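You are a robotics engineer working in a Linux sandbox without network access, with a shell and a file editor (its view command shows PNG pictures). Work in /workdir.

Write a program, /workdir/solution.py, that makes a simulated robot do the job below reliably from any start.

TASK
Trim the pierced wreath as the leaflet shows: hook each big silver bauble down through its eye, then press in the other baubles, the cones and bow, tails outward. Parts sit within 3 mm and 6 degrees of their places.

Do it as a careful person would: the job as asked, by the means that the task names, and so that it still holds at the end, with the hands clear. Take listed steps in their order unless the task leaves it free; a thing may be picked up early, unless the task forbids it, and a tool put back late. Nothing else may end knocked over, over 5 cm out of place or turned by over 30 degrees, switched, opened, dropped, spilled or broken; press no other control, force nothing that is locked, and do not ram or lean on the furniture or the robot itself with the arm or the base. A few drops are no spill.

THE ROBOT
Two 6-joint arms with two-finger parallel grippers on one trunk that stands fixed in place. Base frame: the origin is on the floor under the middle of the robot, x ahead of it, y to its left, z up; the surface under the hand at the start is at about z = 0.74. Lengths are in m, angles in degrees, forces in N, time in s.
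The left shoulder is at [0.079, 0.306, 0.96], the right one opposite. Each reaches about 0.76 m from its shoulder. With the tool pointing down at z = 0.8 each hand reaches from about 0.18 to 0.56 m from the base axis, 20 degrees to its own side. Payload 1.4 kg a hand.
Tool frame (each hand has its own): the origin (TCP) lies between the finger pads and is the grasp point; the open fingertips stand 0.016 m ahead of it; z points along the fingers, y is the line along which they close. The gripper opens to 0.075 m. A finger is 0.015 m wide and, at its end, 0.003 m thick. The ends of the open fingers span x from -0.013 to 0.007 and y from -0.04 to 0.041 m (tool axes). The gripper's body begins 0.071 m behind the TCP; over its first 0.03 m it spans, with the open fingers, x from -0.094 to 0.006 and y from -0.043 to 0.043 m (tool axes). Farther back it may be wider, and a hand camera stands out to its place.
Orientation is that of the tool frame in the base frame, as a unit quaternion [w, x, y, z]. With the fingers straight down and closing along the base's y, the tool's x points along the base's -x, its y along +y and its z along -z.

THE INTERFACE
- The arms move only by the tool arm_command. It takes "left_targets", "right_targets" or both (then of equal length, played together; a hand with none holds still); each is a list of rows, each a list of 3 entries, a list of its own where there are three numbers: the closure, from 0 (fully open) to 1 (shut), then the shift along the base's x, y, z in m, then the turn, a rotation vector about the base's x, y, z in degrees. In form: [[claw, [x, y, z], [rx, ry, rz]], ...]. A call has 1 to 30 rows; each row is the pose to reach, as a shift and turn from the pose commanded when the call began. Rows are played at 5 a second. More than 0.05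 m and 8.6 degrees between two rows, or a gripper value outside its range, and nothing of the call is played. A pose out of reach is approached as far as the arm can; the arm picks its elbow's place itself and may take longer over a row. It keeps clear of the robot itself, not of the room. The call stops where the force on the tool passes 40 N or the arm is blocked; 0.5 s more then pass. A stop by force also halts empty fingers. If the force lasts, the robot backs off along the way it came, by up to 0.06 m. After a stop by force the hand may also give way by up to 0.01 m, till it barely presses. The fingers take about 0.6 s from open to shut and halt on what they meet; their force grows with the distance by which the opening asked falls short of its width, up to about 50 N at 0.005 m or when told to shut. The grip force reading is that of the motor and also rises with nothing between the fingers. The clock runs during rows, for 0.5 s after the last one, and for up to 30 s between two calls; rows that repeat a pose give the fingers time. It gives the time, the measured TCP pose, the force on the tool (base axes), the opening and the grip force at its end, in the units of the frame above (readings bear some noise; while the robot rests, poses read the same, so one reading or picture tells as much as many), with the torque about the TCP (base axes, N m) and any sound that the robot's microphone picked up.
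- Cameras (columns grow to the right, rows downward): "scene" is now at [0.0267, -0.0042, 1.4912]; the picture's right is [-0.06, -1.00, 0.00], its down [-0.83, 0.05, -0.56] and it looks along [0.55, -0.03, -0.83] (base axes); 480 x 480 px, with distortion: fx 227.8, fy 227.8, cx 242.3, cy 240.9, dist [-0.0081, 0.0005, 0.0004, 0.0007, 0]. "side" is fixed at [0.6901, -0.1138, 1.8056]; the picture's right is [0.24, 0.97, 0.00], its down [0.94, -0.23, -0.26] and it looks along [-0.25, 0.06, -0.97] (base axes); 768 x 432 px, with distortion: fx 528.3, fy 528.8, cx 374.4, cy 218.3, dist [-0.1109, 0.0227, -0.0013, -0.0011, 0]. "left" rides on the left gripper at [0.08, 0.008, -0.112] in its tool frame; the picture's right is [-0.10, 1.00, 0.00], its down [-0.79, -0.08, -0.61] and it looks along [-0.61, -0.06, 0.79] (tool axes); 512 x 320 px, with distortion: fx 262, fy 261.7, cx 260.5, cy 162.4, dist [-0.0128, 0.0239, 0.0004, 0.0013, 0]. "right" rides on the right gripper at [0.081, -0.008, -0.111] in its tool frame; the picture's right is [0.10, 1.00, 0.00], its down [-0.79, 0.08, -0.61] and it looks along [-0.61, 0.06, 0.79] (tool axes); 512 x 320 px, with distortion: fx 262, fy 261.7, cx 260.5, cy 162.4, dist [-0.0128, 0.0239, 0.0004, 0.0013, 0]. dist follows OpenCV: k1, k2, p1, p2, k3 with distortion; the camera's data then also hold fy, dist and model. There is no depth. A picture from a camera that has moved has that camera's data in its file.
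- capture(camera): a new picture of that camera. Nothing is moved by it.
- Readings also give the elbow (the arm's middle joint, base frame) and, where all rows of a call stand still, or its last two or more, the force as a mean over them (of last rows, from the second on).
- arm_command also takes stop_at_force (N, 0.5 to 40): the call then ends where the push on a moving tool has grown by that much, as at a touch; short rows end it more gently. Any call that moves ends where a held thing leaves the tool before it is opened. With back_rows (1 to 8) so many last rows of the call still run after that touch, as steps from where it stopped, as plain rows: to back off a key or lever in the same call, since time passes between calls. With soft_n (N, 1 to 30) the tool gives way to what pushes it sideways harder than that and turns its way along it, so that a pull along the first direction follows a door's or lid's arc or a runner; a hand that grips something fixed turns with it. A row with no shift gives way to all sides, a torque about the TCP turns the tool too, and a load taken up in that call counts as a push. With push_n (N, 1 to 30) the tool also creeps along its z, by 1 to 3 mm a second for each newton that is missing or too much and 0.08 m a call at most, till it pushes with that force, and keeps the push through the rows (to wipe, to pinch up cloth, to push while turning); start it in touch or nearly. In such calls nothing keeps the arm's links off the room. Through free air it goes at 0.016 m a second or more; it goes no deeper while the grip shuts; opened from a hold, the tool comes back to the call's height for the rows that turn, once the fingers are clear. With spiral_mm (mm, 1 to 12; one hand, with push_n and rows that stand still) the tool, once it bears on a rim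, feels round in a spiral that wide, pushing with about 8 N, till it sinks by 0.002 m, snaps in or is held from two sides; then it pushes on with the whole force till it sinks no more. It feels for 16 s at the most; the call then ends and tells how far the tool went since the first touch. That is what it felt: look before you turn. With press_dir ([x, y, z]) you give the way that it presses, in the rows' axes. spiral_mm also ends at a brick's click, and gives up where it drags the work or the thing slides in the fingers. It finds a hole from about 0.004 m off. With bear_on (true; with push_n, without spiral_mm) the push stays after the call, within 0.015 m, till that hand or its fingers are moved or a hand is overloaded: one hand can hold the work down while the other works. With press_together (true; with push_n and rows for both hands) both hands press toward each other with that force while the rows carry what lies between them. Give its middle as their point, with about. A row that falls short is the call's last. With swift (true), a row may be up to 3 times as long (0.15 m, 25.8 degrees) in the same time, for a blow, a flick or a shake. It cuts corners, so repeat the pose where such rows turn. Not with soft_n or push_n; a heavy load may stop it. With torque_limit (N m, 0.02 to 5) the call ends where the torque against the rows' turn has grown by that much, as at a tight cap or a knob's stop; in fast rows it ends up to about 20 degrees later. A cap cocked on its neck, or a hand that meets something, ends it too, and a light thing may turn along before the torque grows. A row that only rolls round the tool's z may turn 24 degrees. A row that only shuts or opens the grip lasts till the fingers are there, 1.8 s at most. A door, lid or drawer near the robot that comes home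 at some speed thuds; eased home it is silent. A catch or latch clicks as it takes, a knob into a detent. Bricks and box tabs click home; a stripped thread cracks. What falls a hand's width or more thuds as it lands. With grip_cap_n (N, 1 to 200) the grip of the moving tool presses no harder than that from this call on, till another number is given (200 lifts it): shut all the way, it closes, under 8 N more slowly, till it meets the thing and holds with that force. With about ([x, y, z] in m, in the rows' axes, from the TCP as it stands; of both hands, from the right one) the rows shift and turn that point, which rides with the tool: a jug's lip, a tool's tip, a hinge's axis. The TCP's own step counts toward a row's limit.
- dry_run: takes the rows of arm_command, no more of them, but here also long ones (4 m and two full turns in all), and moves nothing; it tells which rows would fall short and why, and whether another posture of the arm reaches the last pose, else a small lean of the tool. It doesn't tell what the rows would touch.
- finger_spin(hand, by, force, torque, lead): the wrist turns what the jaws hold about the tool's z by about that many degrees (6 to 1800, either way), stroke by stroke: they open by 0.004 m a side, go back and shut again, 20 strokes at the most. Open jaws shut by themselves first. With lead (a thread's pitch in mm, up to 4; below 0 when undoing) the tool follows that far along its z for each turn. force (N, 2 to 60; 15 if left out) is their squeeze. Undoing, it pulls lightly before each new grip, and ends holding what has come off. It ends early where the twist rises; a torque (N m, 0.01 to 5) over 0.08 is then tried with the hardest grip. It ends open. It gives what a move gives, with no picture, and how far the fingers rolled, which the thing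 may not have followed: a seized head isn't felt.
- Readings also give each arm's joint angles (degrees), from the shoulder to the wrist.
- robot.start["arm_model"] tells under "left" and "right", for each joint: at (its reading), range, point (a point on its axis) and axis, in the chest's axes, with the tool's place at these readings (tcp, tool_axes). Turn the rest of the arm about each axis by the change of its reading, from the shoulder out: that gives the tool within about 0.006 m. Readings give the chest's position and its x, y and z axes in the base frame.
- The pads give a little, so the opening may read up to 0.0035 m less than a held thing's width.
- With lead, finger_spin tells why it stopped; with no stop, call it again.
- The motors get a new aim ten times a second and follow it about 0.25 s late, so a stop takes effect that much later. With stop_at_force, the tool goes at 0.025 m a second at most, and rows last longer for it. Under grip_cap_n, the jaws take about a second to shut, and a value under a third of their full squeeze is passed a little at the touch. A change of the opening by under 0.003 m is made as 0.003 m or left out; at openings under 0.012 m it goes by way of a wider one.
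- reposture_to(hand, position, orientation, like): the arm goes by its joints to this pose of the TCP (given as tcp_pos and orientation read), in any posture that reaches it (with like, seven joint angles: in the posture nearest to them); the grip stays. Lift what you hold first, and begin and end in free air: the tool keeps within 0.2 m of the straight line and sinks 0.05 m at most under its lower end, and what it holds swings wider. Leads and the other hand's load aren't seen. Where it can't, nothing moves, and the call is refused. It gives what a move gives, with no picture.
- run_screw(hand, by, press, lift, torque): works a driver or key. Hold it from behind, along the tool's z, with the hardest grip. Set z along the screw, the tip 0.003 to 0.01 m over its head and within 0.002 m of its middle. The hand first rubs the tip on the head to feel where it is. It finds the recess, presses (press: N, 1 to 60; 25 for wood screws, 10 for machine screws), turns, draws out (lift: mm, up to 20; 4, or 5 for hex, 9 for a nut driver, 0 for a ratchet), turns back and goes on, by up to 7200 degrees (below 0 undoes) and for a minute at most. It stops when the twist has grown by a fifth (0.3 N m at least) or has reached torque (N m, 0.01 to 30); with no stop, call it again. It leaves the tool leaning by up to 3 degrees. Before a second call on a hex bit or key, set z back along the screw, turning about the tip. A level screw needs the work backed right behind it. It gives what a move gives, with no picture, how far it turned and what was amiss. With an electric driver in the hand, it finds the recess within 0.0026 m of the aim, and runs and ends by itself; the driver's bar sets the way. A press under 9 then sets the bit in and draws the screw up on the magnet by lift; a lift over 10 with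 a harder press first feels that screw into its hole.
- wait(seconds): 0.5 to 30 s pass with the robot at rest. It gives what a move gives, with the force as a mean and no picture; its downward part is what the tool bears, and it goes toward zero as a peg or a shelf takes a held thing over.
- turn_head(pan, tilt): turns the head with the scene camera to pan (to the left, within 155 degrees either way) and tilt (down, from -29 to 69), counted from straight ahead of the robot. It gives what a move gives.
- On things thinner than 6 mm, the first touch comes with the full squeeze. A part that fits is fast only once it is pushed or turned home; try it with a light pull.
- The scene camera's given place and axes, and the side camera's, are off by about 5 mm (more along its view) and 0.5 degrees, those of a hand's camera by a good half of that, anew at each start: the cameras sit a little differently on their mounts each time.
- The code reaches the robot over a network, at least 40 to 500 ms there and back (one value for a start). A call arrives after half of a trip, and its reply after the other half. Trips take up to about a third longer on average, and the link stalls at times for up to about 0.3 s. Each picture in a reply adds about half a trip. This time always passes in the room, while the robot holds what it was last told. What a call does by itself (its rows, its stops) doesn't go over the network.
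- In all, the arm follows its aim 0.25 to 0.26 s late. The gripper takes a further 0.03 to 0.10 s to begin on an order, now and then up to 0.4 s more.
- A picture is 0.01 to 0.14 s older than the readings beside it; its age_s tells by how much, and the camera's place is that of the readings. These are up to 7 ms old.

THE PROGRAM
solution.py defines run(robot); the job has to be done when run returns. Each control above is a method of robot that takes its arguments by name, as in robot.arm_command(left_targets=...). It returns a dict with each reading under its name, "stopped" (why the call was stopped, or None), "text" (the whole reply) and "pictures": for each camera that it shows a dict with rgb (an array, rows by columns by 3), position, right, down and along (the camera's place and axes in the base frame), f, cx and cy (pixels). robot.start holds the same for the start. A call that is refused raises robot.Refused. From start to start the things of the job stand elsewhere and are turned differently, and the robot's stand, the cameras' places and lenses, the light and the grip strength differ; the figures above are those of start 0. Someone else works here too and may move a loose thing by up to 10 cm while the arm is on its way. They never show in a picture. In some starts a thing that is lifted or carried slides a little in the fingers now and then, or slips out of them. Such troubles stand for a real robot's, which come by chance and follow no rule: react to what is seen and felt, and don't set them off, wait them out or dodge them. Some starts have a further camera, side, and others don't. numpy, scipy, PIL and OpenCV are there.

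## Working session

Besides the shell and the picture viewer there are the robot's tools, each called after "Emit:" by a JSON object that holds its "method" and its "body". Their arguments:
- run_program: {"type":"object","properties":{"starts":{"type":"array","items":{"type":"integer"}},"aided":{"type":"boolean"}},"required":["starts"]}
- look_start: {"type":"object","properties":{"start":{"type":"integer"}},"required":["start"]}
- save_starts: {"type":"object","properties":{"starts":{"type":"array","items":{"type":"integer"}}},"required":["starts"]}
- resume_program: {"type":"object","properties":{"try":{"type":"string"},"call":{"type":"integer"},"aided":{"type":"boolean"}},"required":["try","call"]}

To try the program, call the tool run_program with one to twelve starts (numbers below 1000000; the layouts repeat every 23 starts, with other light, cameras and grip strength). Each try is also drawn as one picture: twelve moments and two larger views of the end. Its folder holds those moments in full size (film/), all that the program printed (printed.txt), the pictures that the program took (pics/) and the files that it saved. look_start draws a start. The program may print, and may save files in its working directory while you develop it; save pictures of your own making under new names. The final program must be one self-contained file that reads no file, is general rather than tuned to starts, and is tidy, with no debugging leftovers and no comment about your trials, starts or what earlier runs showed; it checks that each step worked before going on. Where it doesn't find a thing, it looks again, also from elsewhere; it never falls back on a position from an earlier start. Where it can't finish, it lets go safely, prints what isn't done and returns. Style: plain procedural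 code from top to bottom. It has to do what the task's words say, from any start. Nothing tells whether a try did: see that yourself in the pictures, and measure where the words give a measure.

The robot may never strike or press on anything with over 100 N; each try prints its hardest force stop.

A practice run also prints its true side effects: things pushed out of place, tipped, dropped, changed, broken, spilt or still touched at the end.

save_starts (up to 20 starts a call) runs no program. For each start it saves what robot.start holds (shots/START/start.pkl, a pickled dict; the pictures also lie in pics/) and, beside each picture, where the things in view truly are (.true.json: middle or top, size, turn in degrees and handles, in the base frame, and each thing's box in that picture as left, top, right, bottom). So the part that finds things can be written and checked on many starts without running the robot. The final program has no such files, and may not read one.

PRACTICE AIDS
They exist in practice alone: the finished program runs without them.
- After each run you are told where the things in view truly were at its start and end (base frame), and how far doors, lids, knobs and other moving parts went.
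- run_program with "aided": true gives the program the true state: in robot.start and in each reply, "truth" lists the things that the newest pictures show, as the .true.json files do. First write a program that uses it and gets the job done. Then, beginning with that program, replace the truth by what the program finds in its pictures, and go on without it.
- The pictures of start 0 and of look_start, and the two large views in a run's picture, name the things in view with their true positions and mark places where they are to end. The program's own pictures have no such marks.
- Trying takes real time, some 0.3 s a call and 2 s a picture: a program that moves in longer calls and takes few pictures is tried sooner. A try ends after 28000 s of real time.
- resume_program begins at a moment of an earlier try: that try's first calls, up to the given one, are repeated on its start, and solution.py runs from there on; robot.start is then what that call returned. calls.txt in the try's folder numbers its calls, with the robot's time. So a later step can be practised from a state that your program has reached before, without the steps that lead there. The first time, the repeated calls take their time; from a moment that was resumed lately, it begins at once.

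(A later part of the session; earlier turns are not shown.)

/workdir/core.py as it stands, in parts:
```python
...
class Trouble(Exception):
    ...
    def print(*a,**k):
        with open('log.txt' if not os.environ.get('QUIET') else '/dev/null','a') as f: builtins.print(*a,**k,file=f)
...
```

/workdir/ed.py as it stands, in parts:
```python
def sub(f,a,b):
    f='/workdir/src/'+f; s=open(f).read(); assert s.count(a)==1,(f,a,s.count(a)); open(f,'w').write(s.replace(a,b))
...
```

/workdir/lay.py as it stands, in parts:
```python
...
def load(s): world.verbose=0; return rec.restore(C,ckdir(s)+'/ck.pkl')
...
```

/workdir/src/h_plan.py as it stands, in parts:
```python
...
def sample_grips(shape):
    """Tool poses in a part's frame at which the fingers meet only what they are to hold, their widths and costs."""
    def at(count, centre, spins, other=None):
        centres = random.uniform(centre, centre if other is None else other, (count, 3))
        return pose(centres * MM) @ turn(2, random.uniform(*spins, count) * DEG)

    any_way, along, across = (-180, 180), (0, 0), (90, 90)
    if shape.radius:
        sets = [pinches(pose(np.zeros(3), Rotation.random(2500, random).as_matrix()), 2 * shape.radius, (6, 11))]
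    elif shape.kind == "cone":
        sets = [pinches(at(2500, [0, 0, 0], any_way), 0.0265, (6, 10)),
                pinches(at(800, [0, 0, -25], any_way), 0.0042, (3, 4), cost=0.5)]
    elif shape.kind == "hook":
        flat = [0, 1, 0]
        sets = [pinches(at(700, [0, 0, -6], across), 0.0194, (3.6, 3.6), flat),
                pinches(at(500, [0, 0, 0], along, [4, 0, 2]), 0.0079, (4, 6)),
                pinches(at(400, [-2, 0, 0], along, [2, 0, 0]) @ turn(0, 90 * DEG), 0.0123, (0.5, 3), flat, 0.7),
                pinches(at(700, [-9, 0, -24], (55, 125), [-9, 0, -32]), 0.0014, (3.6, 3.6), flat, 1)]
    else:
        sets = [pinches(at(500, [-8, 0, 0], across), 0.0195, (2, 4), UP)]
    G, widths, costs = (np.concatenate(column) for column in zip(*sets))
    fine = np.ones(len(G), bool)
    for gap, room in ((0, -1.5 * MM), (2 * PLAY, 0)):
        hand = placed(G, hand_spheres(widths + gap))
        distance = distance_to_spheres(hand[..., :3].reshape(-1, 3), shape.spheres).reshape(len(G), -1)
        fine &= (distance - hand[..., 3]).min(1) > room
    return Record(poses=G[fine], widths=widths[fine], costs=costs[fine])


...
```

```bash
cd /workdir && cat src/f_find.py src/g_hands.py; cat build.py dv.py rec.py t8.py t18.py solution.py
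```

```text
# ---------------------------------------------------------------- finding the parts

def blob_rays(shape, view):
    """Rays through the spots in a picture that look most like the shape."""
    likeness = cue(view, shape.materials[0])
    size = shape.core * view.focal[0] / (view.pose[2, 3] - TABLE) * 0.45
    blobs = cv2.GaussianBlur(likeness, (0, 0), size) - 0.8 * cv2.GaussianBlur(likeness, (0, 0), 2 * size)
    peaks = np.argwhere((blobs == cv2.dilate(blobs, np.ones((9, 9)))) & (blobs > 0.06))
    peaks = peaks[np.argsort(-blobs[tuple(peaks.T)])[:8]]
    return rays(view, peaks[:, ::-1]) if len(peaks) else np.zeros((0, 3))


def likely_centres(shape, views):
    """Distinct points over the table at which the views agree on a blob like the shape, and their votes."""
    heights, centres = TABLE + shape.core / 2 + np.arange(0, 0.045, 0.004), []
    for view in views:
        sight = blob_rays(shape, view)
        sight = sight[sight[:, 2] < -0.3]
        centres += list((view.pose[:3, 3] + sight * (heights[:, None, None] - view.pose[2, 3]) / sight[:, 2:]).reshape(-1, 3))
    centres = np.array(centres).reshape(-1, 3)
    centres = centres[(np.abs(centres - world.wreath[:3, 3]) < [0.36, 0.58, 1]).all(1)]
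    centres = centres[distance_to_room(centres, []) > shape.core / 3 - 0.004]
    merit, chosen = votes(shape, views, centres), []
    for i in np.argsort(-merit):
        if merit[i] > 0.08 and (norm(centres[chosen, :2] - centres[i, :2]) > shape.core + 0.012).all():
            chosen.append(i)
    return centres[chosen], merit[chosen]


def best_views(views, centre, count=4):
    """The nearest views that show a point."""
    views = [view for view in views if seen(view, centre[None])[0]
             and unhidden(view.pose[:3, 3], centre[None] + 0.01 * UP)[0]]
    return sorted(views, key=lambda view: norm(view.pose[:3, 3] - centre))[:count]


def new_part(kind, T):
    return Record(kind=kind, shape=SHAPES[kind], pose=T, holder=None, in_hand=None, views=[], place=None, failures=0)


def share_met(fit):
    """How much of a part's outline was found where the fit has it."""
    return fit.met.sum() / (fit.expected.sum() + 20)


def missing(kind):
    return sum(place == kind for place, _ in PLACES) - sum(part.kind == kind for part in world.parts)


def is_new(part):
    return all(norm(part.pose[:3, 3] - other.pose[:3, 3]) > 0.4 * (part.shape.core + other.shape.core) + 0.008
               for other in world.parts if other is not part and not other.holder)


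def find_parts(views):
    """Add the missing parts that the views show clearly; gives those that they only hint at, likeliest first."""
    doubtful = []
    for kind in ("red", "gold", "bow", "silver", "cone", "hook"):
        found = []
        for centre, vote in zip(*likely_centres(SHAPES[kind], views)) if missing(kind) else ():
            part = new_part(kind, pose(centre))
            if len(found) < missing(kind) + 4 and is_new(part) and (near := best_views(views, centre)):
                fit = search_part(part, near, centre)
                part.pose = fit.pose
                found.append((share_met(fit) + vote / 2, part))
        for merit, part in sorted(found, key=lambda pair: -pair[0]):
            print("  candidate", kind, part.pose[:3, 3] * 1e3, "%.2f" % merit, missing(kind), is_new(part))  #D
            if missing(kind) and is_new(part):
                (world.parts if merit > CLEAR.get(kind, 0.9) else doubtful).append(part)
    return doubtful


CLEAR = {"silver": 1.02, "hook": 0.85}


def look_closely(part):
    """A picture of a part from near by and from a side from which it has not been seen yet."""
    centre, shape, choices = part.pose[:3, 3], part.shape, []
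    marks = carry(part.pose, np.vstack([shape.marks * 0.9, [0, 0, 0]])) + 0.004 * UP
    own, others = placed(part.pose, shape.spheres[shape.spheres[:, 3] > 0.01]), part_spheres(part)
    for arm in world.arms.values():
        q, cameras = standpoints(arm, centre, 0.12 + 3 * shape.core, 0.4, 55 * DEG)
        eyes = cameras[:, :3, 3]
        merit = -norm(eyes - centre) / 0.05 - 1.5 * is_parked(arm)
        if part.views:
            earlier = unit(np.array([view.pose[:3, 3] for view in part.views]) - centre)
            merit += 4 * np.minimum(norm(unit(eyes - centre)[:, None] - earlier).min(1), 0.6)
        best = safe_ones(arm, q, merit, 60)
        shown = [(unhidden(eye, marks, others) & in_sight(eye, marks, own)).mean() for eye in eyes[best]]
        if len(best):
            choices.append((arm, q[best], merit[best] + 4 * np.array(shown)))
    for arm, q, merit in sorted(choices, key=lambda choice: -choice[2].max()):
        try:
            make_way(arm, q[merit.argmax()])
            part.views = part.views[-3:] + [look_from_best(arm, q, merit)]
            return
        except Trouble as trouble:
            print(trouble)
    raise Trouble(f"the {part.kind} part cannot be looked at")


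def settled(shape, T):
    """A fitted pose laid exactly on the table or a board, where it nearly is so."""
    if shape.kind == "hook" and abs(T[2, 1]) > np.cos(12 * DEG):
        T = nudged(T, np.r_[0, 0, 0, np.cross(T[:3, 1] * np.sign(T[2, 1]), UP)])
    spheres = placed(T, shape.spheres)
    gap = (spheres[:, 2] - spheres[:, 3]).min() - support(T[None, :3, 3])[0][0]
    return shifted(T, -gap * UP) if abs(gap) < 2.5 * MM else T


def examine(part):
    """Look at a part till its pose is certain; tells whether it is there at all."""
    part.views = []
    look_closely(part)
    for count in range(2, 6):
        look_closely(part)
        fit = search_part(part, part.views, part.pose[:3, 3])
        telling = fit.met[part.shape.importance == 1].sum()
        print("  examine", part.kind, fit.pose[:3, 3] * 1e3, "z", fit.pose[:3, 2], fit.met, fit.expected, dev_truth(part))  #D
        if share_met(fit) < 0.45:
            if count > 2:
                return False
            continue
        part.pose = settled(part.shape, fit.pose)
        if part.kind in ("red", "gold") and telling < 12 and fit.pose[2, 3] > BOARD_TOP + 0.015 and count > 2:
            part.pose = pose(fit.pose[:3, 3])
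            break
        if share_met(fit) > 0.6 and telling >= 20 and telling > 0.5 * fit.expected[part.shape.importance == 1].sum():
            break
    return share_met(fit) >= 0.45


def check_neighbours(part):
    """Make sure in the close pictures of a part that the loose parts around it are still where they were."""
    for other in list(world.parts):
        if other is not part and other.place is None and not other.holder and norm(other.pose[:3, 3] - part.pose[:3, 3]) < 0.15:
            fit = fit_part(other, part.views, other.pose, spring(0.002, 0.05), (5, 3, 2))
            if len(fit.matches) > 1 and share_met(fit) > 0.6:
                other.pose = fit.pose
            elif fit.expected.sum() > 100 and share_met(fit) < 0.25:
                print("  neighbour gone", other.kind, other.pose[:3, 3], fit.met, fit.expected)  #D
                forget(other)
    find_parts(part.views)


def forget(part):
    world.parts = [other for other in world.parts if other is not part]


def search_table(arms):
    """Survey the table on the given arms' sides, find the boards and then all parts that are missing."""
    views = []
    for arm in world.arms.values():
        park(arm)
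    overview = look()
    for arm in arms:
        own = survey(arm)
        find_board(arm.name, [overview] + own)
        views += own
        park(arm)
    world.floor = TABLE
    world.surveyed = [overview] + views  #D
    for part in find_parts(views):
        if missing(part.kind) and is_new(part) and examine(part) and is_new(part):
            world.parts.append(part)


# ---------------------------------------------------------------- fine moves

# Joints stick and then slip, the elbow by several millimetres, so near the work it is kept still.
JOINT_SETS = np.array(list(itertools.product((False, True), repeat=6)))[1:]
SLIP = np.array([0.06, 0.15, 0.4, 0.14, 0.17, 0.12])
SHOULDER, ELBOW = np.eye(6)[1], np.eye(6)[2]
PINCH = np.array([0, 0, 0.01])


def way_out(T):
    """The steepest direction in which the open fingers at the tool pose T can leave what lies between them."""
    return unit(UP - T[..., :3, 1] * T[..., 2, 1, None])


def creep(arm, waypoints):
    """Pass through close joint waypoints. Moving joints are led by their friction, which is learnt on the spot;
    the aims of the others are put in the middle of it, so that they do not slip."""
    goal = waypoints[-1]
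    moving = np.abs(goal - arm.q) > 0.03 * DEG
    way = (np.sign(goal - arm.q) * moving).astype(int)
    goal, joints = goal + 0.8 * (way - arm.lean) * moving * UNLOADED * BACKLASH, np.arange(6)
    lead = friction_lag(arm, goal, way * [1.1, 1.15, 1, 1, 0.9, 0.9]) + arm.leads[way, joints]
    aims = [arm.aim]
    for q in [*waypoints[:-1], goal]:
        aims += ramp(arm, aims[-1], np.where(moving, q, arm.q) + lead, 0.4)
    play(arm, aims[1:] + aims[-1:] * 3)
    arm.way = way
    arm.leads[way, joints] += np.clip(0.8 * (goal - arm.q), -0.3 * DEG, 0.5 * DEG) * moving


def miss_at(arm, goal, point):
    """The step from the tool to the pose goal, taken at a point that is given in the tool frame."""
    return difference(goal @ pose(point), tool_of(arm) @ pose(point))


def leverage(arm, q, point):
    """How a point of the tool moves and turns with each joint."""
    return jacobian(arm, q, carry(true_tool(arm, q), point[None])[0])


def steer(arm, goal, point, across=0.6 * MM, along=2 * MM):
    """Bring a point of the tool finely to a pose, moving only the joints that are worth it.
    It may miss by so much across and along the arc on which the shoulder moves it."""
    arc = unit(leverage(arm, arm.q, point)[:3, 1])
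    weights = np.eye(6) * 2 / DEG
    weights[:3, :3] = 2 * (np.eye(3) / across + np.outer(arc, arc) * (1 / along - 1 / across))
    for _ in range(10):
        miss = weights @ miss_at(arm, goal, point)
        if norm(miss[:3]) < 2 and norm(miss[3:]) < 3.5:
            return True
        A = weights @ leverage(arm, arm.q, point) * DEG
        parts = A * JOINT_SETS[:, None, :]
        steps = np.linalg.solve(np.swapaxes(parts, 1, 2) @ parts + 2 * np.eye(6), (miss @ parts)[..., None])[..., 0]
        costs = ((steps @ A.T - miss) ** 2).sum(1) + 2 * (steps ** 2).sum(1) + JOINT_SETS @ (SLIP ** 2 * (A ** 2).sum(0))
        creep(arm, [arm.q + steps[costs.argmin()] * DEG])
    return False


def elbow_still(arm, q, goal, point):
    """Joint angles near q, with the same elbow, that put a point of the tool where the pose goal has it."""
    weights = np.repeat([1 / (0.3 * MM), 1 / DEG], 3)
    for _ in range(4):
        miss = difference(goal @ pose(point), true_tool(arm, q, arm.lean) @ pose(point)) * weights
        q = q + np.linalg.lstsq(leverage(arm, q, point) * weights[:, None] * (1 - ELBOW), miss, rcond=None)[0]
    return q, norm(miss)


def glide(arm, goal, point=PINCH, step=0.005):
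    """Move a point of the tool on a straight line to a pose nearby, with the elbow still if that will do."""
    start = tool_of(arm) @ pose(point)
    change = difference(goal @ pose(point), start)
    count = int(max(norm(change[:3]) / step, norm(change[3:]) * 0.1 / step)) + 1
    poses = nudged(start, np.linspace(0, 1, count + 1)[:, None] * change) @ pose(-point)
    if elbow_still(arm, arm.q, goal, point)[1] < 1.6:
        line = np.array([elbow_still(arm, arm.q, T, point)[0] for T in poses])
    else:
        line = joints_for(arm, poses, arm.lean)
    if joint_room(line).min() < -DEG:
        raise Trouble(f"the {arm.name} arm cannot go straight on")
    creep(arm, line[1:] - line[0] + arm.q)


def short_of(arm, goal, point, shift):
    """The pose, off the pose goal by a shift, from which the tool gets there with the elbow still."""
    q, turned = elbow_still(arm, joints_for(arm, goal, arm.lean), shifted(goal, shift), point)
    return true_tool(arm, q, arm.lean) if turned < 4 and joint_room(q) > 0 else shifted(goal, shift)


def on_arc(arm, goal, point, rise):
    """The pose, higher than the pose goal by rise, from which the shoulder alone lowers the tool there."""
    q = joints_for(arm, goal, arm.lean)
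    return true_tool(arm, q + SHOULDER * rise / leverage(arm, q, point)[2, 1], arm.lean)


def sink(arm, goal, point):
    """Lower the tool by the shoulder alone, gently, to the height of the pose goal; gives how far it stays above."""
    for _ in range(3):
        above = -miss_at(arm, goal, point)[2]
        if above > 0.4 * MM:
            creep(arm, [arm.q - SHOULDER * above / leverage(arm, arm.q, point)[2, 1]])
    return -miss_at(arm, goal, point)[2]


def bear(arm, force, point):
    """Press with a force at a point of the tool, by aiming as far beyond as the soft joints need."""
    give = leverage(arm, arm.q, point)[:3].T @ force / STIFFNESS
    arm.way, arm.leads = np.zeros(6), np.minimum(np.abs(arm.leads), 0.3 * DEG) * np.sign(arm.leads)
    aim = np.clip(arm.q + give + friction_lag(arm, arm.q, np.clip(give / DEG, -1, 1)), *LIMITS)
    aims = ramp(arm, arm.aim, aim, 0.3)
    play(arm, aims + aims[-1:] * 3)


def relax(arm):
    """Take all force off the tool."""
    bear(arm, np.zeros(3), np.zeros(3))
import glob,sys
def source(): return ''.join(open(f).read() for f in sorted(glob.glob('/workdir/src/[a-z]_*.py')))
DEV='''

np.set_printoptions(precision=2,suppress=True,linewidth=200)
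KIND={'big eyed bauble':'silver','beaded wreath hook':'hook','capless red bauble':'red','capless gold bauble':'gold','stemmed pine cone':'cone','velvet bow':'bow'}
import builtins,os
say=builtins.print
if '/runs/' in os.getcwd() or os.environ.get('QUIET') or not os.getcwd().startswith('/workdir'):
    def print(*a,**k):
        with open('log.txt' if not os.environ.get('QUIET') else '/dev/null','a') as f: builtins.print(*a,**k,file=f)
def dev_truth(part):
    T=[t for t in getattr(world.robot,'truth',None) or [] if KIND.get(t['name'])==part.kind]
    if not T: return ''
    t=min(T,key=lambda t:norm(np.array(t['centre'])-part.pose[:3,3])); return 'TRUE',t['centre'],round(t['yaw'],1),t['tilt']
def dev_show(arm,t=''):
    print('  ',t,'t=%.0f n=%d'%(world.robot.clock,world.robot.n),'tool',tool_of(arm)[:3,3]*1e3,'F',arm.force,'gap %.1f'%(arm.gap*1e3),world.heard.replace('None','').split())
def dev_mark(name,part,T):
    ims=[]
    for v in part.views:
        u=project(v,T[None,:3,3])[0]; r=.055/norm(T[:3,3]-v.pose[:3,3])*v.focal[0]; k=130/r; M=np.array([[k,0,130-k*u[0]],[0,k,130-k*u[1]]])
        c=cv2.warpAffine((255*np.clip((v.rgb-12)/255,0,1)**.8*(.7+.3*v.free[...,None])).astype(np.uint8),M,(260,260),flags=cv2.INTER_CUBIC)
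        p,n,_=outline(part.shape,v,T)
        for x in project(v,carry(T,p))@M[:,:2].T+M[:,2]: cv2.circle(c,tuple(np.round(x*16).astype(int)),8,(0,255,0),-1,cv2.LINE_AA,4)
        ims.append(c)
    cv2.imwrite('m_%04d_%s_%s.png'%(world.robot.n,name,part.kind),np.hstack(ims)[:,:,::-1])
'''
if __name__=='__main__':
    open('/workdir/core.py','w').write(source()+DEV)
    if 'final' in sys.argv: open('/workdir/solution.py','w').write(''.join(l for l in source().splitlines(True) if not l.rstrip().endswith('#D')))
# helpers for the physical tests
import sys,time,pickle; sys.path.insert(0,'/workdir')
import core as C, rec
from core import *
np.set_printoptions(precision=2,suppress=True,linewidth=200)
KIND={'big eyed bauble':'silver','beaded wreath hook':'hook','capless red bauble':'red','capless gold bauble':'gold','stemmed pine cone':'cone','velvet bow':'bow'}
N=dict(silver=3,hook=3,red=3,gold=3,cone=2,bow=1)
def setup():
    start_arms()
    for a in world.arms.values(): park(a)
    find_leaflet(glance_at_wreath())
    for k in range(3):
        try: V=calibrate(); break
        except Trouble as t:
            print(t)
            for a in world.arms.values(): park(a)
    S=[look()]
    for a in world.arms.values():
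        s=survey(a); S+=s; park(a); find_board(a.name,S[0],s)
    world.floor=TABLE; V=S[1:]
    for k in N:
        c,m=likely_centres(SHAPES[k],V); F=[]
        for p,x in list(zip(c,m))[:N[k]+4]:
            part=new_part(k,pose(p)); W=best_views(V,p)
            if W: f=search_part(part,W,p); part.pose=f.pose; F.append((share_met(f)+x*.5,part))
        got=[]
        for x,p in sorted(F,key=lambda r:-r[0]):
            if len(got)<N[k] and all(norm(p.pose[:3,3]-o.pose[:3,3])>.02 for o in got): got.append(p); print(k,p.pose[:3,3]*1e3,'%.2f'%x)
        world.parts+=got
    take_readings(world.robot.wait(seconds=.5))
    rec.checkpoint(C,'ck.pkl',S); print('calls',world.robot.n)
def resume(robot,d,name='ck.pkl'):
    x=rec.restore(C,f'/workdir/runs/{d}/{name}')
    for a in world.arms.values(): a.lean=getattr(a,'lean',np.zeros(6)); a.leads=getattr(a,'leads',np.zeros((3,6))); a.lag_bias=a.lag_bias*~UNLOADED
    for p in world.parts: p.failures=getattr(p,'failures',0)
    take_readings(robot.start); return x
def tr(kind,p):
    T=[t for t in world.robot.truth or [] if KIND.get(t['name'])==kind]
    if not T: return None
    t=min(T,key=lambda t:norm(np.array(t['centre'])-p)); return t['centre'],round(t['yaw'],1),t['tilt']
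def inspect(part,arms,n=3):
    part.views=[]
    for k in range(n): look_closely(part,arms)
    f=search_part(part,part.views,part.pose[:3,3]); part.pose=f.pose
    print('seen',part.kind,part.pose[:3,3]*1e3,'z',part.pose[:3,2],'x',part.pose[:3,0],f.met,f.expected,tr(part.kind,part.pose[:3,3]))
def nearest(kind,p): return min((x for x in world.parts if x.kind==kind),key=lambda x:norm(x.pose[:2,3]-p[:2]))
def show(arm,t=''):
    print(t,'tool',tool_of(arm)[:3,3]*1e3,'F',arm.force,'lag',(arm.aim-arm.q)/DEG,'gap %.1f'%(arm.gap*1e3),arm.grip_force,world.heard.replace('None','').split()); world.heard=''
def compare():
    """lists the parts against the truth of the newest scene picture"""
    T=world.robot.capture(camera='scene').get('truth') or []
    world.truth0=T; out=[]
    for t in T:
        k=KIND.get(t['name'])
        if k:
            d=[norm(p.pose[:3,3]-t['centre']) for p in world.parts if p.kind==k]
            if not d or min(d)>.022: out.append(('MISSED',k,t['centre']))
    say('parts',len(world.parts),'seen',len(T)-1,out)
# development wrapper: records every call and reply
import pickle,time,cv2,copy,numpy as np
class Rec:
    def __init__(s,robot): s.robot=robot; s.start=robot.start; s.Refused=robot.Refused; s.log=[]; s.truth=robot.start.get('truth'); s.n=0; s.last=robot.start; s.clock=0
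    def __getattr__(s,name):
        f=getattr(s.robot,name)
        def g(**kw):
            s.n+=1; r=f(**kw)
            if r.get('truth'): s.truth=r['truth']
            s.last=r; s.clock=r.get('clock',s.clock)
            return r
        return g
def packview(v):
    d={k:x for k,x in vars(v).items() if k not in('rgb','free','arm') and isinstance(x,(np.ndarray,float,int,str))}
    d['gains']=v.arm.gains if v.arm else np.ones(3,np.float32); d['rgb']=cv2.imencode('.png',np.clip(v.rgb/d['gains']-11.5,0,255).astype(np.uint8))[1]; d['free']=cv2.imencode('.png',v.free.astype(np.uint8))[1]; d['arm']=v.arm.name if v.arm else None
    return d
def unpackview(d,C):
    v=C.Record(**d); v.cues={}; v.rgb=(cv2.imdecode(d['rgb'],1).astype(np.float32)+12)*d.get('gains',np.float32(1)); v.free=cv2.imdecode(d['free'],0).astype(np.float32); v.arm=C.world.arms.get(d['arm']); return v
def checkpoint(C,name,extra=None):
    """pickles the world; views are packed, shapes go by name"""
    class P(pickle.Pickler):
        def persistent_id(s,o):
            if isinstance(o,C.Record) and hasattr(o,'rgb'): return ('view',pickle.dumps(packview(o)))
            if isinstance(o,C.Record) and hasattr(o,'solids'): return ('shape',o.kind)
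            if o is C.world.robot: return ('robot',0)
    with open(name,'wb') as f: P(f).dump((dict(vars(C.world)),C.world.robot.n,extra))
def restore(C,name):
    views=[]
    class U(pickle.Unpickler):
        def persistent_load(s,k):
            if k[0]=='shape': return C.SHAPES[k[1]]
            if k[0]=='robot': return C.world.robot
            d=pickle.loads(k[1]); v=unpackview(d,C); views.append((v,d['arm'])); return v
    w,n,extra=U(open(name,'rb')).load()
    vars(C.world).update(w)
    for v,a in views: v.arm=C.world.arms.get(a)
    if C.world.robot is not None: C.world.robot.n=n
    return extra
from t18 import *
for s in map(int,sys.argv[1].split(',')):
    layout(s,0)
    for place,(kind,ang) in enumerate(PLACES):
        p=[p for p in world.parts if p.kind==kind and p.place is None][0]
        if len(sys.argv)<3 or kind in sys.argv[2]:
            t0=time.time(); say(s,place,kind,p.pose[:2,3],end=''); L=plan(p,place); say('\033[A' if 0 else '',end='')
            if '-t' in sys.argv: say('%.1fs'%(time.time()-t0))
        p.place=place; p.pose=goals(place)[0]
from dv import *
rec.restore(C,f'runs/016_start10/ck.pkl')
O=pickle.load(open('v/layouts.pkl','rb'))
def layout(s,upto):
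    L,world.wreath,world.boxes,E=O[s]; world.parts=[new_part(*x) for x in L]
    for place,(kind,ang) in enumerate(PLACES[:upto]):
        p=[p for p in world.parts if p.kind==kind and p.place is None][0]; p.place=place; p.pose=goals(place)[0]
if __name__=='__main__':
  for s in (10,0,3):
    layout(s,3); p=[p for p in world.parts if p.kind=='hook'][0]
    R=stations(p); G,W=sample_grips(p.shape); G=G[W>.015]; W=W[W>.015]
    ang=np.arctan2(-G[:,2,2],np.abs(G[:,1,2]))/DEG   # tilt toward the legs when lying
    cam=np.sign(-G[:,2,0]*0+G[:,2,0])  # camera on the bead's side
    for name,sel in (('up',R[:,2,2]>.9),('lying table',(R[:,2,2]<.1)&(R[:,2,3]<.76)),('lying board',(R[:,2,2]<.1)&(R[:,2,3]>.76))):
        Q=R[sel][:120]
        for arm in world.arms.values():
            r,g=np.indices((len(Q),len(G))).reshape(2,-1); T=Q[r]@G[g]; ok=(T[:,2,2]<-.3)&np.isfinite(strain(joints_for(arm,T))); r,g=r[ok],g[ok]
            c=crowding(arm,p,Q[r],G[g],W[g],np.full(len(g),PLAY)); f=np.isfinite(c)
            for sg in (1,-1):
                m=cam[g]==sg
                print(s,name,len(Q),arm.name,sg,'reach',np.histogram(ang[g][m],np.arange(20,75,5))[0],'free',np.histogram(ang[g][m&f],np.arange(20,75,5))[0])
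import sys; sys.path.insert(0,'/workdir')
from dv import *
def run(robot):
    world.robot=rec.Rec(robot)
    try: set_up()
    except Trouble as t: print('TROUBLE',t)
    for a in world.arms.values(): park(a)
    compare()
    take_readings(world.robot.wait(seconds=.5))
    S=world.surveyed; del world.surveyed
    rec.checkpoint(C,'ck.pkl',S)
    say('calls',world.robot.n,world.robot.clock,len(world.parts))
```

View /workdir/start0/pics/000_scene.png

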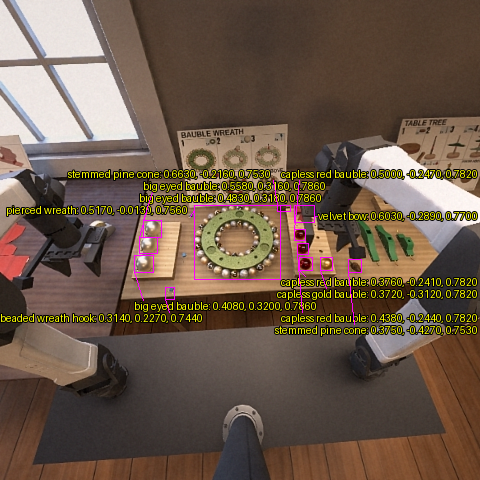

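```bash
cd /workdir && cat ed.py o.py && python3 - <<'E'
from ed import *
sub('h_plan.py','at(700, [-9, 0, -24], (55, 125), [-9, 0, -32])','at(700, [-9, 0, -32], (55, 125), [-9, 0, -24])')
E
python3 build.py && python3 t8.py 10,0 hook,cone -t
```

```text
def sub(f,a,b):
    f='/workdir/src/'+f; s=open(f).read(); assert s.count(a)==1,(f,a,s.count(a)); open(f,'w').write(s.replace(a,b))
def span(f,a,b,new):
    f='/workdir/src/'+f; s=open(f).read(); i=s.index(a); j=s.index(b,i+1) if b else len(s); open(f,'w').write(s[:i]+new+s[j:])
# offline helpers
import sys; sys.path.insert(0,'/workdir')
import core as C, rec, pickle
from core import *
def load(d,name='tr.pkl'):
    x=rec.restore(C,f'/workdir/runs/{d}/{name}'); return x
def img(v): return np.ascontiguousarray((255*np.clip((v.rgb-12)/255,0,1)**.8*(.7+.3*v.free[...,None])).astype(np.uint8))
def dots(im,px,c=(0,255,0),k=1,r=.6):
    for x in px: cv2.circle(im,tuple(np.round((x+.5)*k*16-8).astype(int)),int(r*16),c,-1,cv2.LINE_AA,4)
def crop(v,part,poses,size=300,half=.055):
    T=poses[0]; u=project(v,T[None,:3,3])[0]; r=half/norm(T[:3,3]-v.pose[:3,3])*v.focal[0]; k=size/2/r; M=np.array([[k,0,size/2-k*u[0]],[0,k,size/2-k*u[1]]])
    c=cv2.warpAffine(img(v),M,(size,size),flags=cv2.INTER_CUBIC)
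    for T,col in zip(poses,((0,255,0),(255,0,255),(0,255,255))):
        p,n,_=outline(part.shape,v,T)
        if len(p): dots(c,project(v,carry(T,p))@M[:,:2].T+M[:,2],col)
    return c
def save(name,im): cv2.imwrite('/workdir/v/'+name+'.png',im[:,:,::-1])
10 3 hook [0.54 0.15]  plan cost 5.70 rounds 4 edges 285125 legs [('L', 19, 14, -1000, np.float64(1.0)), ('L', 19, 14, 0, np.float64(1.0)), ('R', 19, 56, -1000, np.float64(1.3)), ('R', 19, 34, 7, np.float64(2.4))]
1.5s
10 4 hook [0.26 0.15]  plan cost 7.93 rounds 6 edges 294538 legs [('L', 12, 2, -1000, np.float64(2.0)), ('L', 12, 2, 0, np.float64(1.7)), ('R', 19, 51, -1000, np.float64(1.3)), ('R', 19, 39, 13, np.float64(2.9))]
1.5s
10 5 hook [0.4  0.33]  plan cost 8.28 rounds 14 edges 297374 legs [('L', 19, 14, -1000, np.float64(1.0)), ('L', 19, 14, 0, np.float64(1.0)), ('R', 19, 55, -1000, np.float64(1.3)), ('R', 19, 35, 7, np.float64(1.4)), ('R', 8, 20, -1000, np.float64(1.1)), ('R', 8, 20, 13, np.float64(2.5))]
2.1s
10 12 cone [ 0.51 -0.47]  plan cost 6.37 rounds 78 edges 335621 legs [('R', 26, 7, -1000, np.float64(1.2)), ('R', 26, 6, 0, np.float64(1.3)), ('R', 26, 47, -1000, np.float64(1.7)), ('R', 26, 43, 9, np.float64(2.2))]
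4.8s
10 13 cone [ 0.44 -0.49]  plan cost 7.14 rounds 106 edges 306443 legs [('R', 4, 16, -1000, np.float64(1.5)), ('R', 4, 12, 0, np.float64(1.5)), ('R', 26, 44, -1000, np.float64(1.7)), ('R', 26, 46, 9, np.float64(2.4))]
6.7s
0 3 hook [0.46 0.2 ]  plan cost 7.32 rounds 11 edges 251249 legs [('L', 19, 36, -1000, np.float64(1.2)), ('L', 19, 36, 0, np.float64(1.1)), ('L', 19, 39, -1000, np.float64(1.1)), ('L', 19, 51, 7, np.float64(1.6)), ('R', 8, 11, -1000, np.float64(1.0)), ('R', 8, 11, 0, np.float64(1.3))]
1.8s
0 4 hook [0.65 0.18]  plan cost 8.36 rounds 11 edges 259994 legs [('L', 12, 35, -1000, np.float64(1.8)), ('L', 12, 35, 0, np.float64(1.8)), ('R', 19, 48, -1000, np.float64(1.2)), ('R', 19, 42, 7, np.float64(1.5)), ('L', 8, 8, -1000, np.float64(1.0)), ('L', 8, 8, 0, np.float64(1.0))]
1.9s
0 5 hook [0.33 0.23]  plan cost 12.65 rounds 23 edges 252339 legs [('L', 19, 1, -1000, np.float64(1.0)), ('L', 19, 1, 0, np.float64(1.0)), ('L', 19, 46, -1000, np.float64(1.4)), ('L', 19, 44, 13, np.float64(2.4)), ('L', 19, 31, -1000, np.float64(1.8)), ('L', 19, 59, 0, np.float64(1.3)), ('L', 19, 43, -1000, np.float64(1.2)), ('L', 19, 47, 7, np.float64(2.5))]
2.4s
0 12 cone [ 0.37 -0.43]  plan cost 5.89 rounds 32 edges 295162 legs [('R', 26, 28, -1000, np.float64(2.2)), ('R', 26, 62, 0, np.float64(1.5)), ('R', 26, 24, -1000, np.float64(1.1)), ('R', 26, 24, 0, np.float64(1.1))]
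2.6s
0 13 cone [ 0.66 -0.21]  no plan 4 at start 0 13 at goal 4791 5144 grips 2948 edges 275031
1.4s
```

```bash
cd /workdir && ls -t v | head -70 | tr '\n' ' '; ls runs | tail -60 | tr '\n' ' '; cat start0/pics/000_scene.json | head -40; ls start0/pics; ls shots | head -30 | tr '\n' ' '
```

```text
a.png lay1.png lay0.png layouts.pkl boards.pkl leaflet.png hy.png fit_bow.pkl par_bow.json par_silver.json fit_silver.pkl b.png par_gold.json par_red.json fit_gold.pkl fit_red.pkl par_cone.json fit_cone.pkl par_hook.json fit_hook.pkl 007_start4 007_start8 008_start17 009_start17 010_start17 011_start17 012_start17 013_start3 014_start11 014_start13 014_start14 014_start20 014_start3 014_start6 015_start1 015_start10 015_start12 015_start2 015_start20 015_start5 015_start7 015_start9 016_start10 016_start13 017_start10 018_start10 019_start10 020_start10 021_start10 022_start10 023_start10 024_start10 025_start10 026_start10 027_start10 028_start10 029_start10 030_start0 030_start1 030_start11 030_start12 030_start2 030_start3 030_start4 030_start5 030_start6 030_start7 030_start8 030_start9 031_start10 031_start13 031_start14 031_start15 031_start16 031_start17 031_start18 031_start19 031_start20 031_start21 031_start22 {"position": [0.0267, -0.0042, 1.4912], "right": [-0.0572, -0.9984, 0.0], "down": [-0.83, 0.0476, -0.5558], "along": [0.5549, -0.0318, -0.8313], "f": 227.8, "cx": 242.3, "cy": 240.9, "fy": 227.8, "dist": [-0.0081, 0.0005, 0.0004, 0.0007, 0], "model": "radial", "age_s": 0.14}000_left.json
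000_left.png
000_right.json
000_right.png
000_scene.json
000_scene.png
000_side.json
000_side.png
0 1 10 11 12 13 14 15 16 17 18 19 2 20 21 22 3 4 5 6 7 8 9 
```

View /workdir/v/leaflet.png

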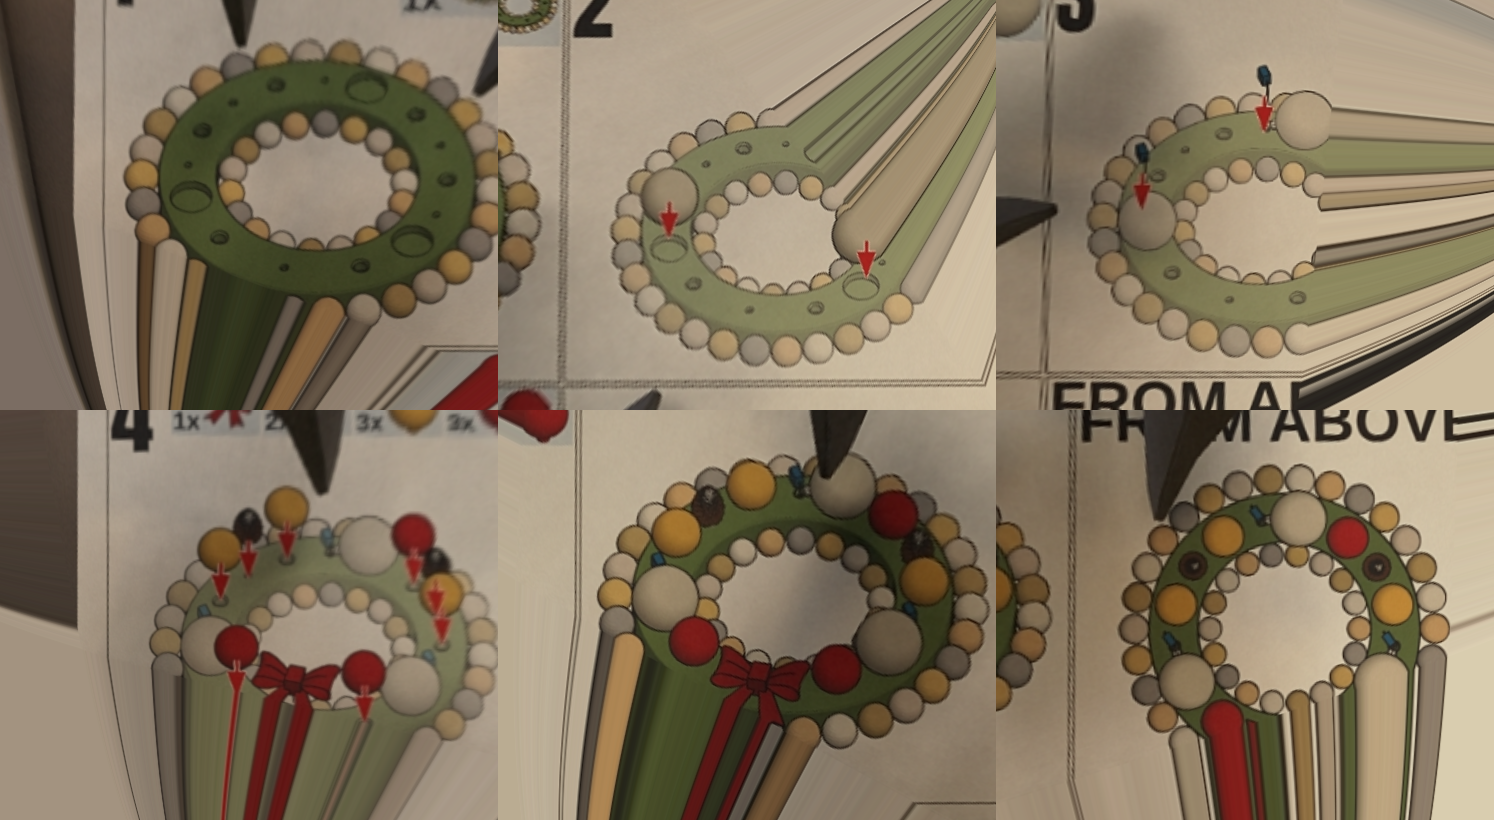

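```bash
cd /workdir && ls shots/10 shots/10/pics; cat shots/10/pics/*scene.true.json | python3 -c "
import json,sys
d=json.load(sys.stdin)
print(type(d))
for t in (d if isinstance(d,list) else d.items()): print(t)
" | cut -c1-400; ls runs/028_start10 | head -50
```

```text
shots/10:
pics
start.pkl

shots/10/pics:
000_left.json
000_left.png
000_left.true.json
000_right.json
000_right.png
000_right.true.json
000_scene.json
000_scene.png
000_scene.true.json
000_side.json
000_side.png
000_side.true.json
<class 'dict'>
('time_s', 0.0)
('things', [{'name': 'pierced wreath', 'centre': [0.417, -0.063, 0.756], 'size': [0.333, 0.332, 0.033], 'yaw': -90.0, 'tilt': 0, 'foot_top_z': [0.74, 0.773], 'box': [189, 214, 285, 300]}, {'name': 'big eyed bauble', 'centre': [0.296, 0.26, 0.786], 'size': [0.057, 0.057, 0.076], 'yaw': -149.0, 'tilt': 114, 'foot_top_z': [0.745, 0.828], 'box': [127, 286, 148, 308]}, {'name': 'big eyed bauble', 'cent
calls.txt
ck2.pkl
film
film.png
m_0200_hand_silver.png
pics
printed.txt
solution.py
```

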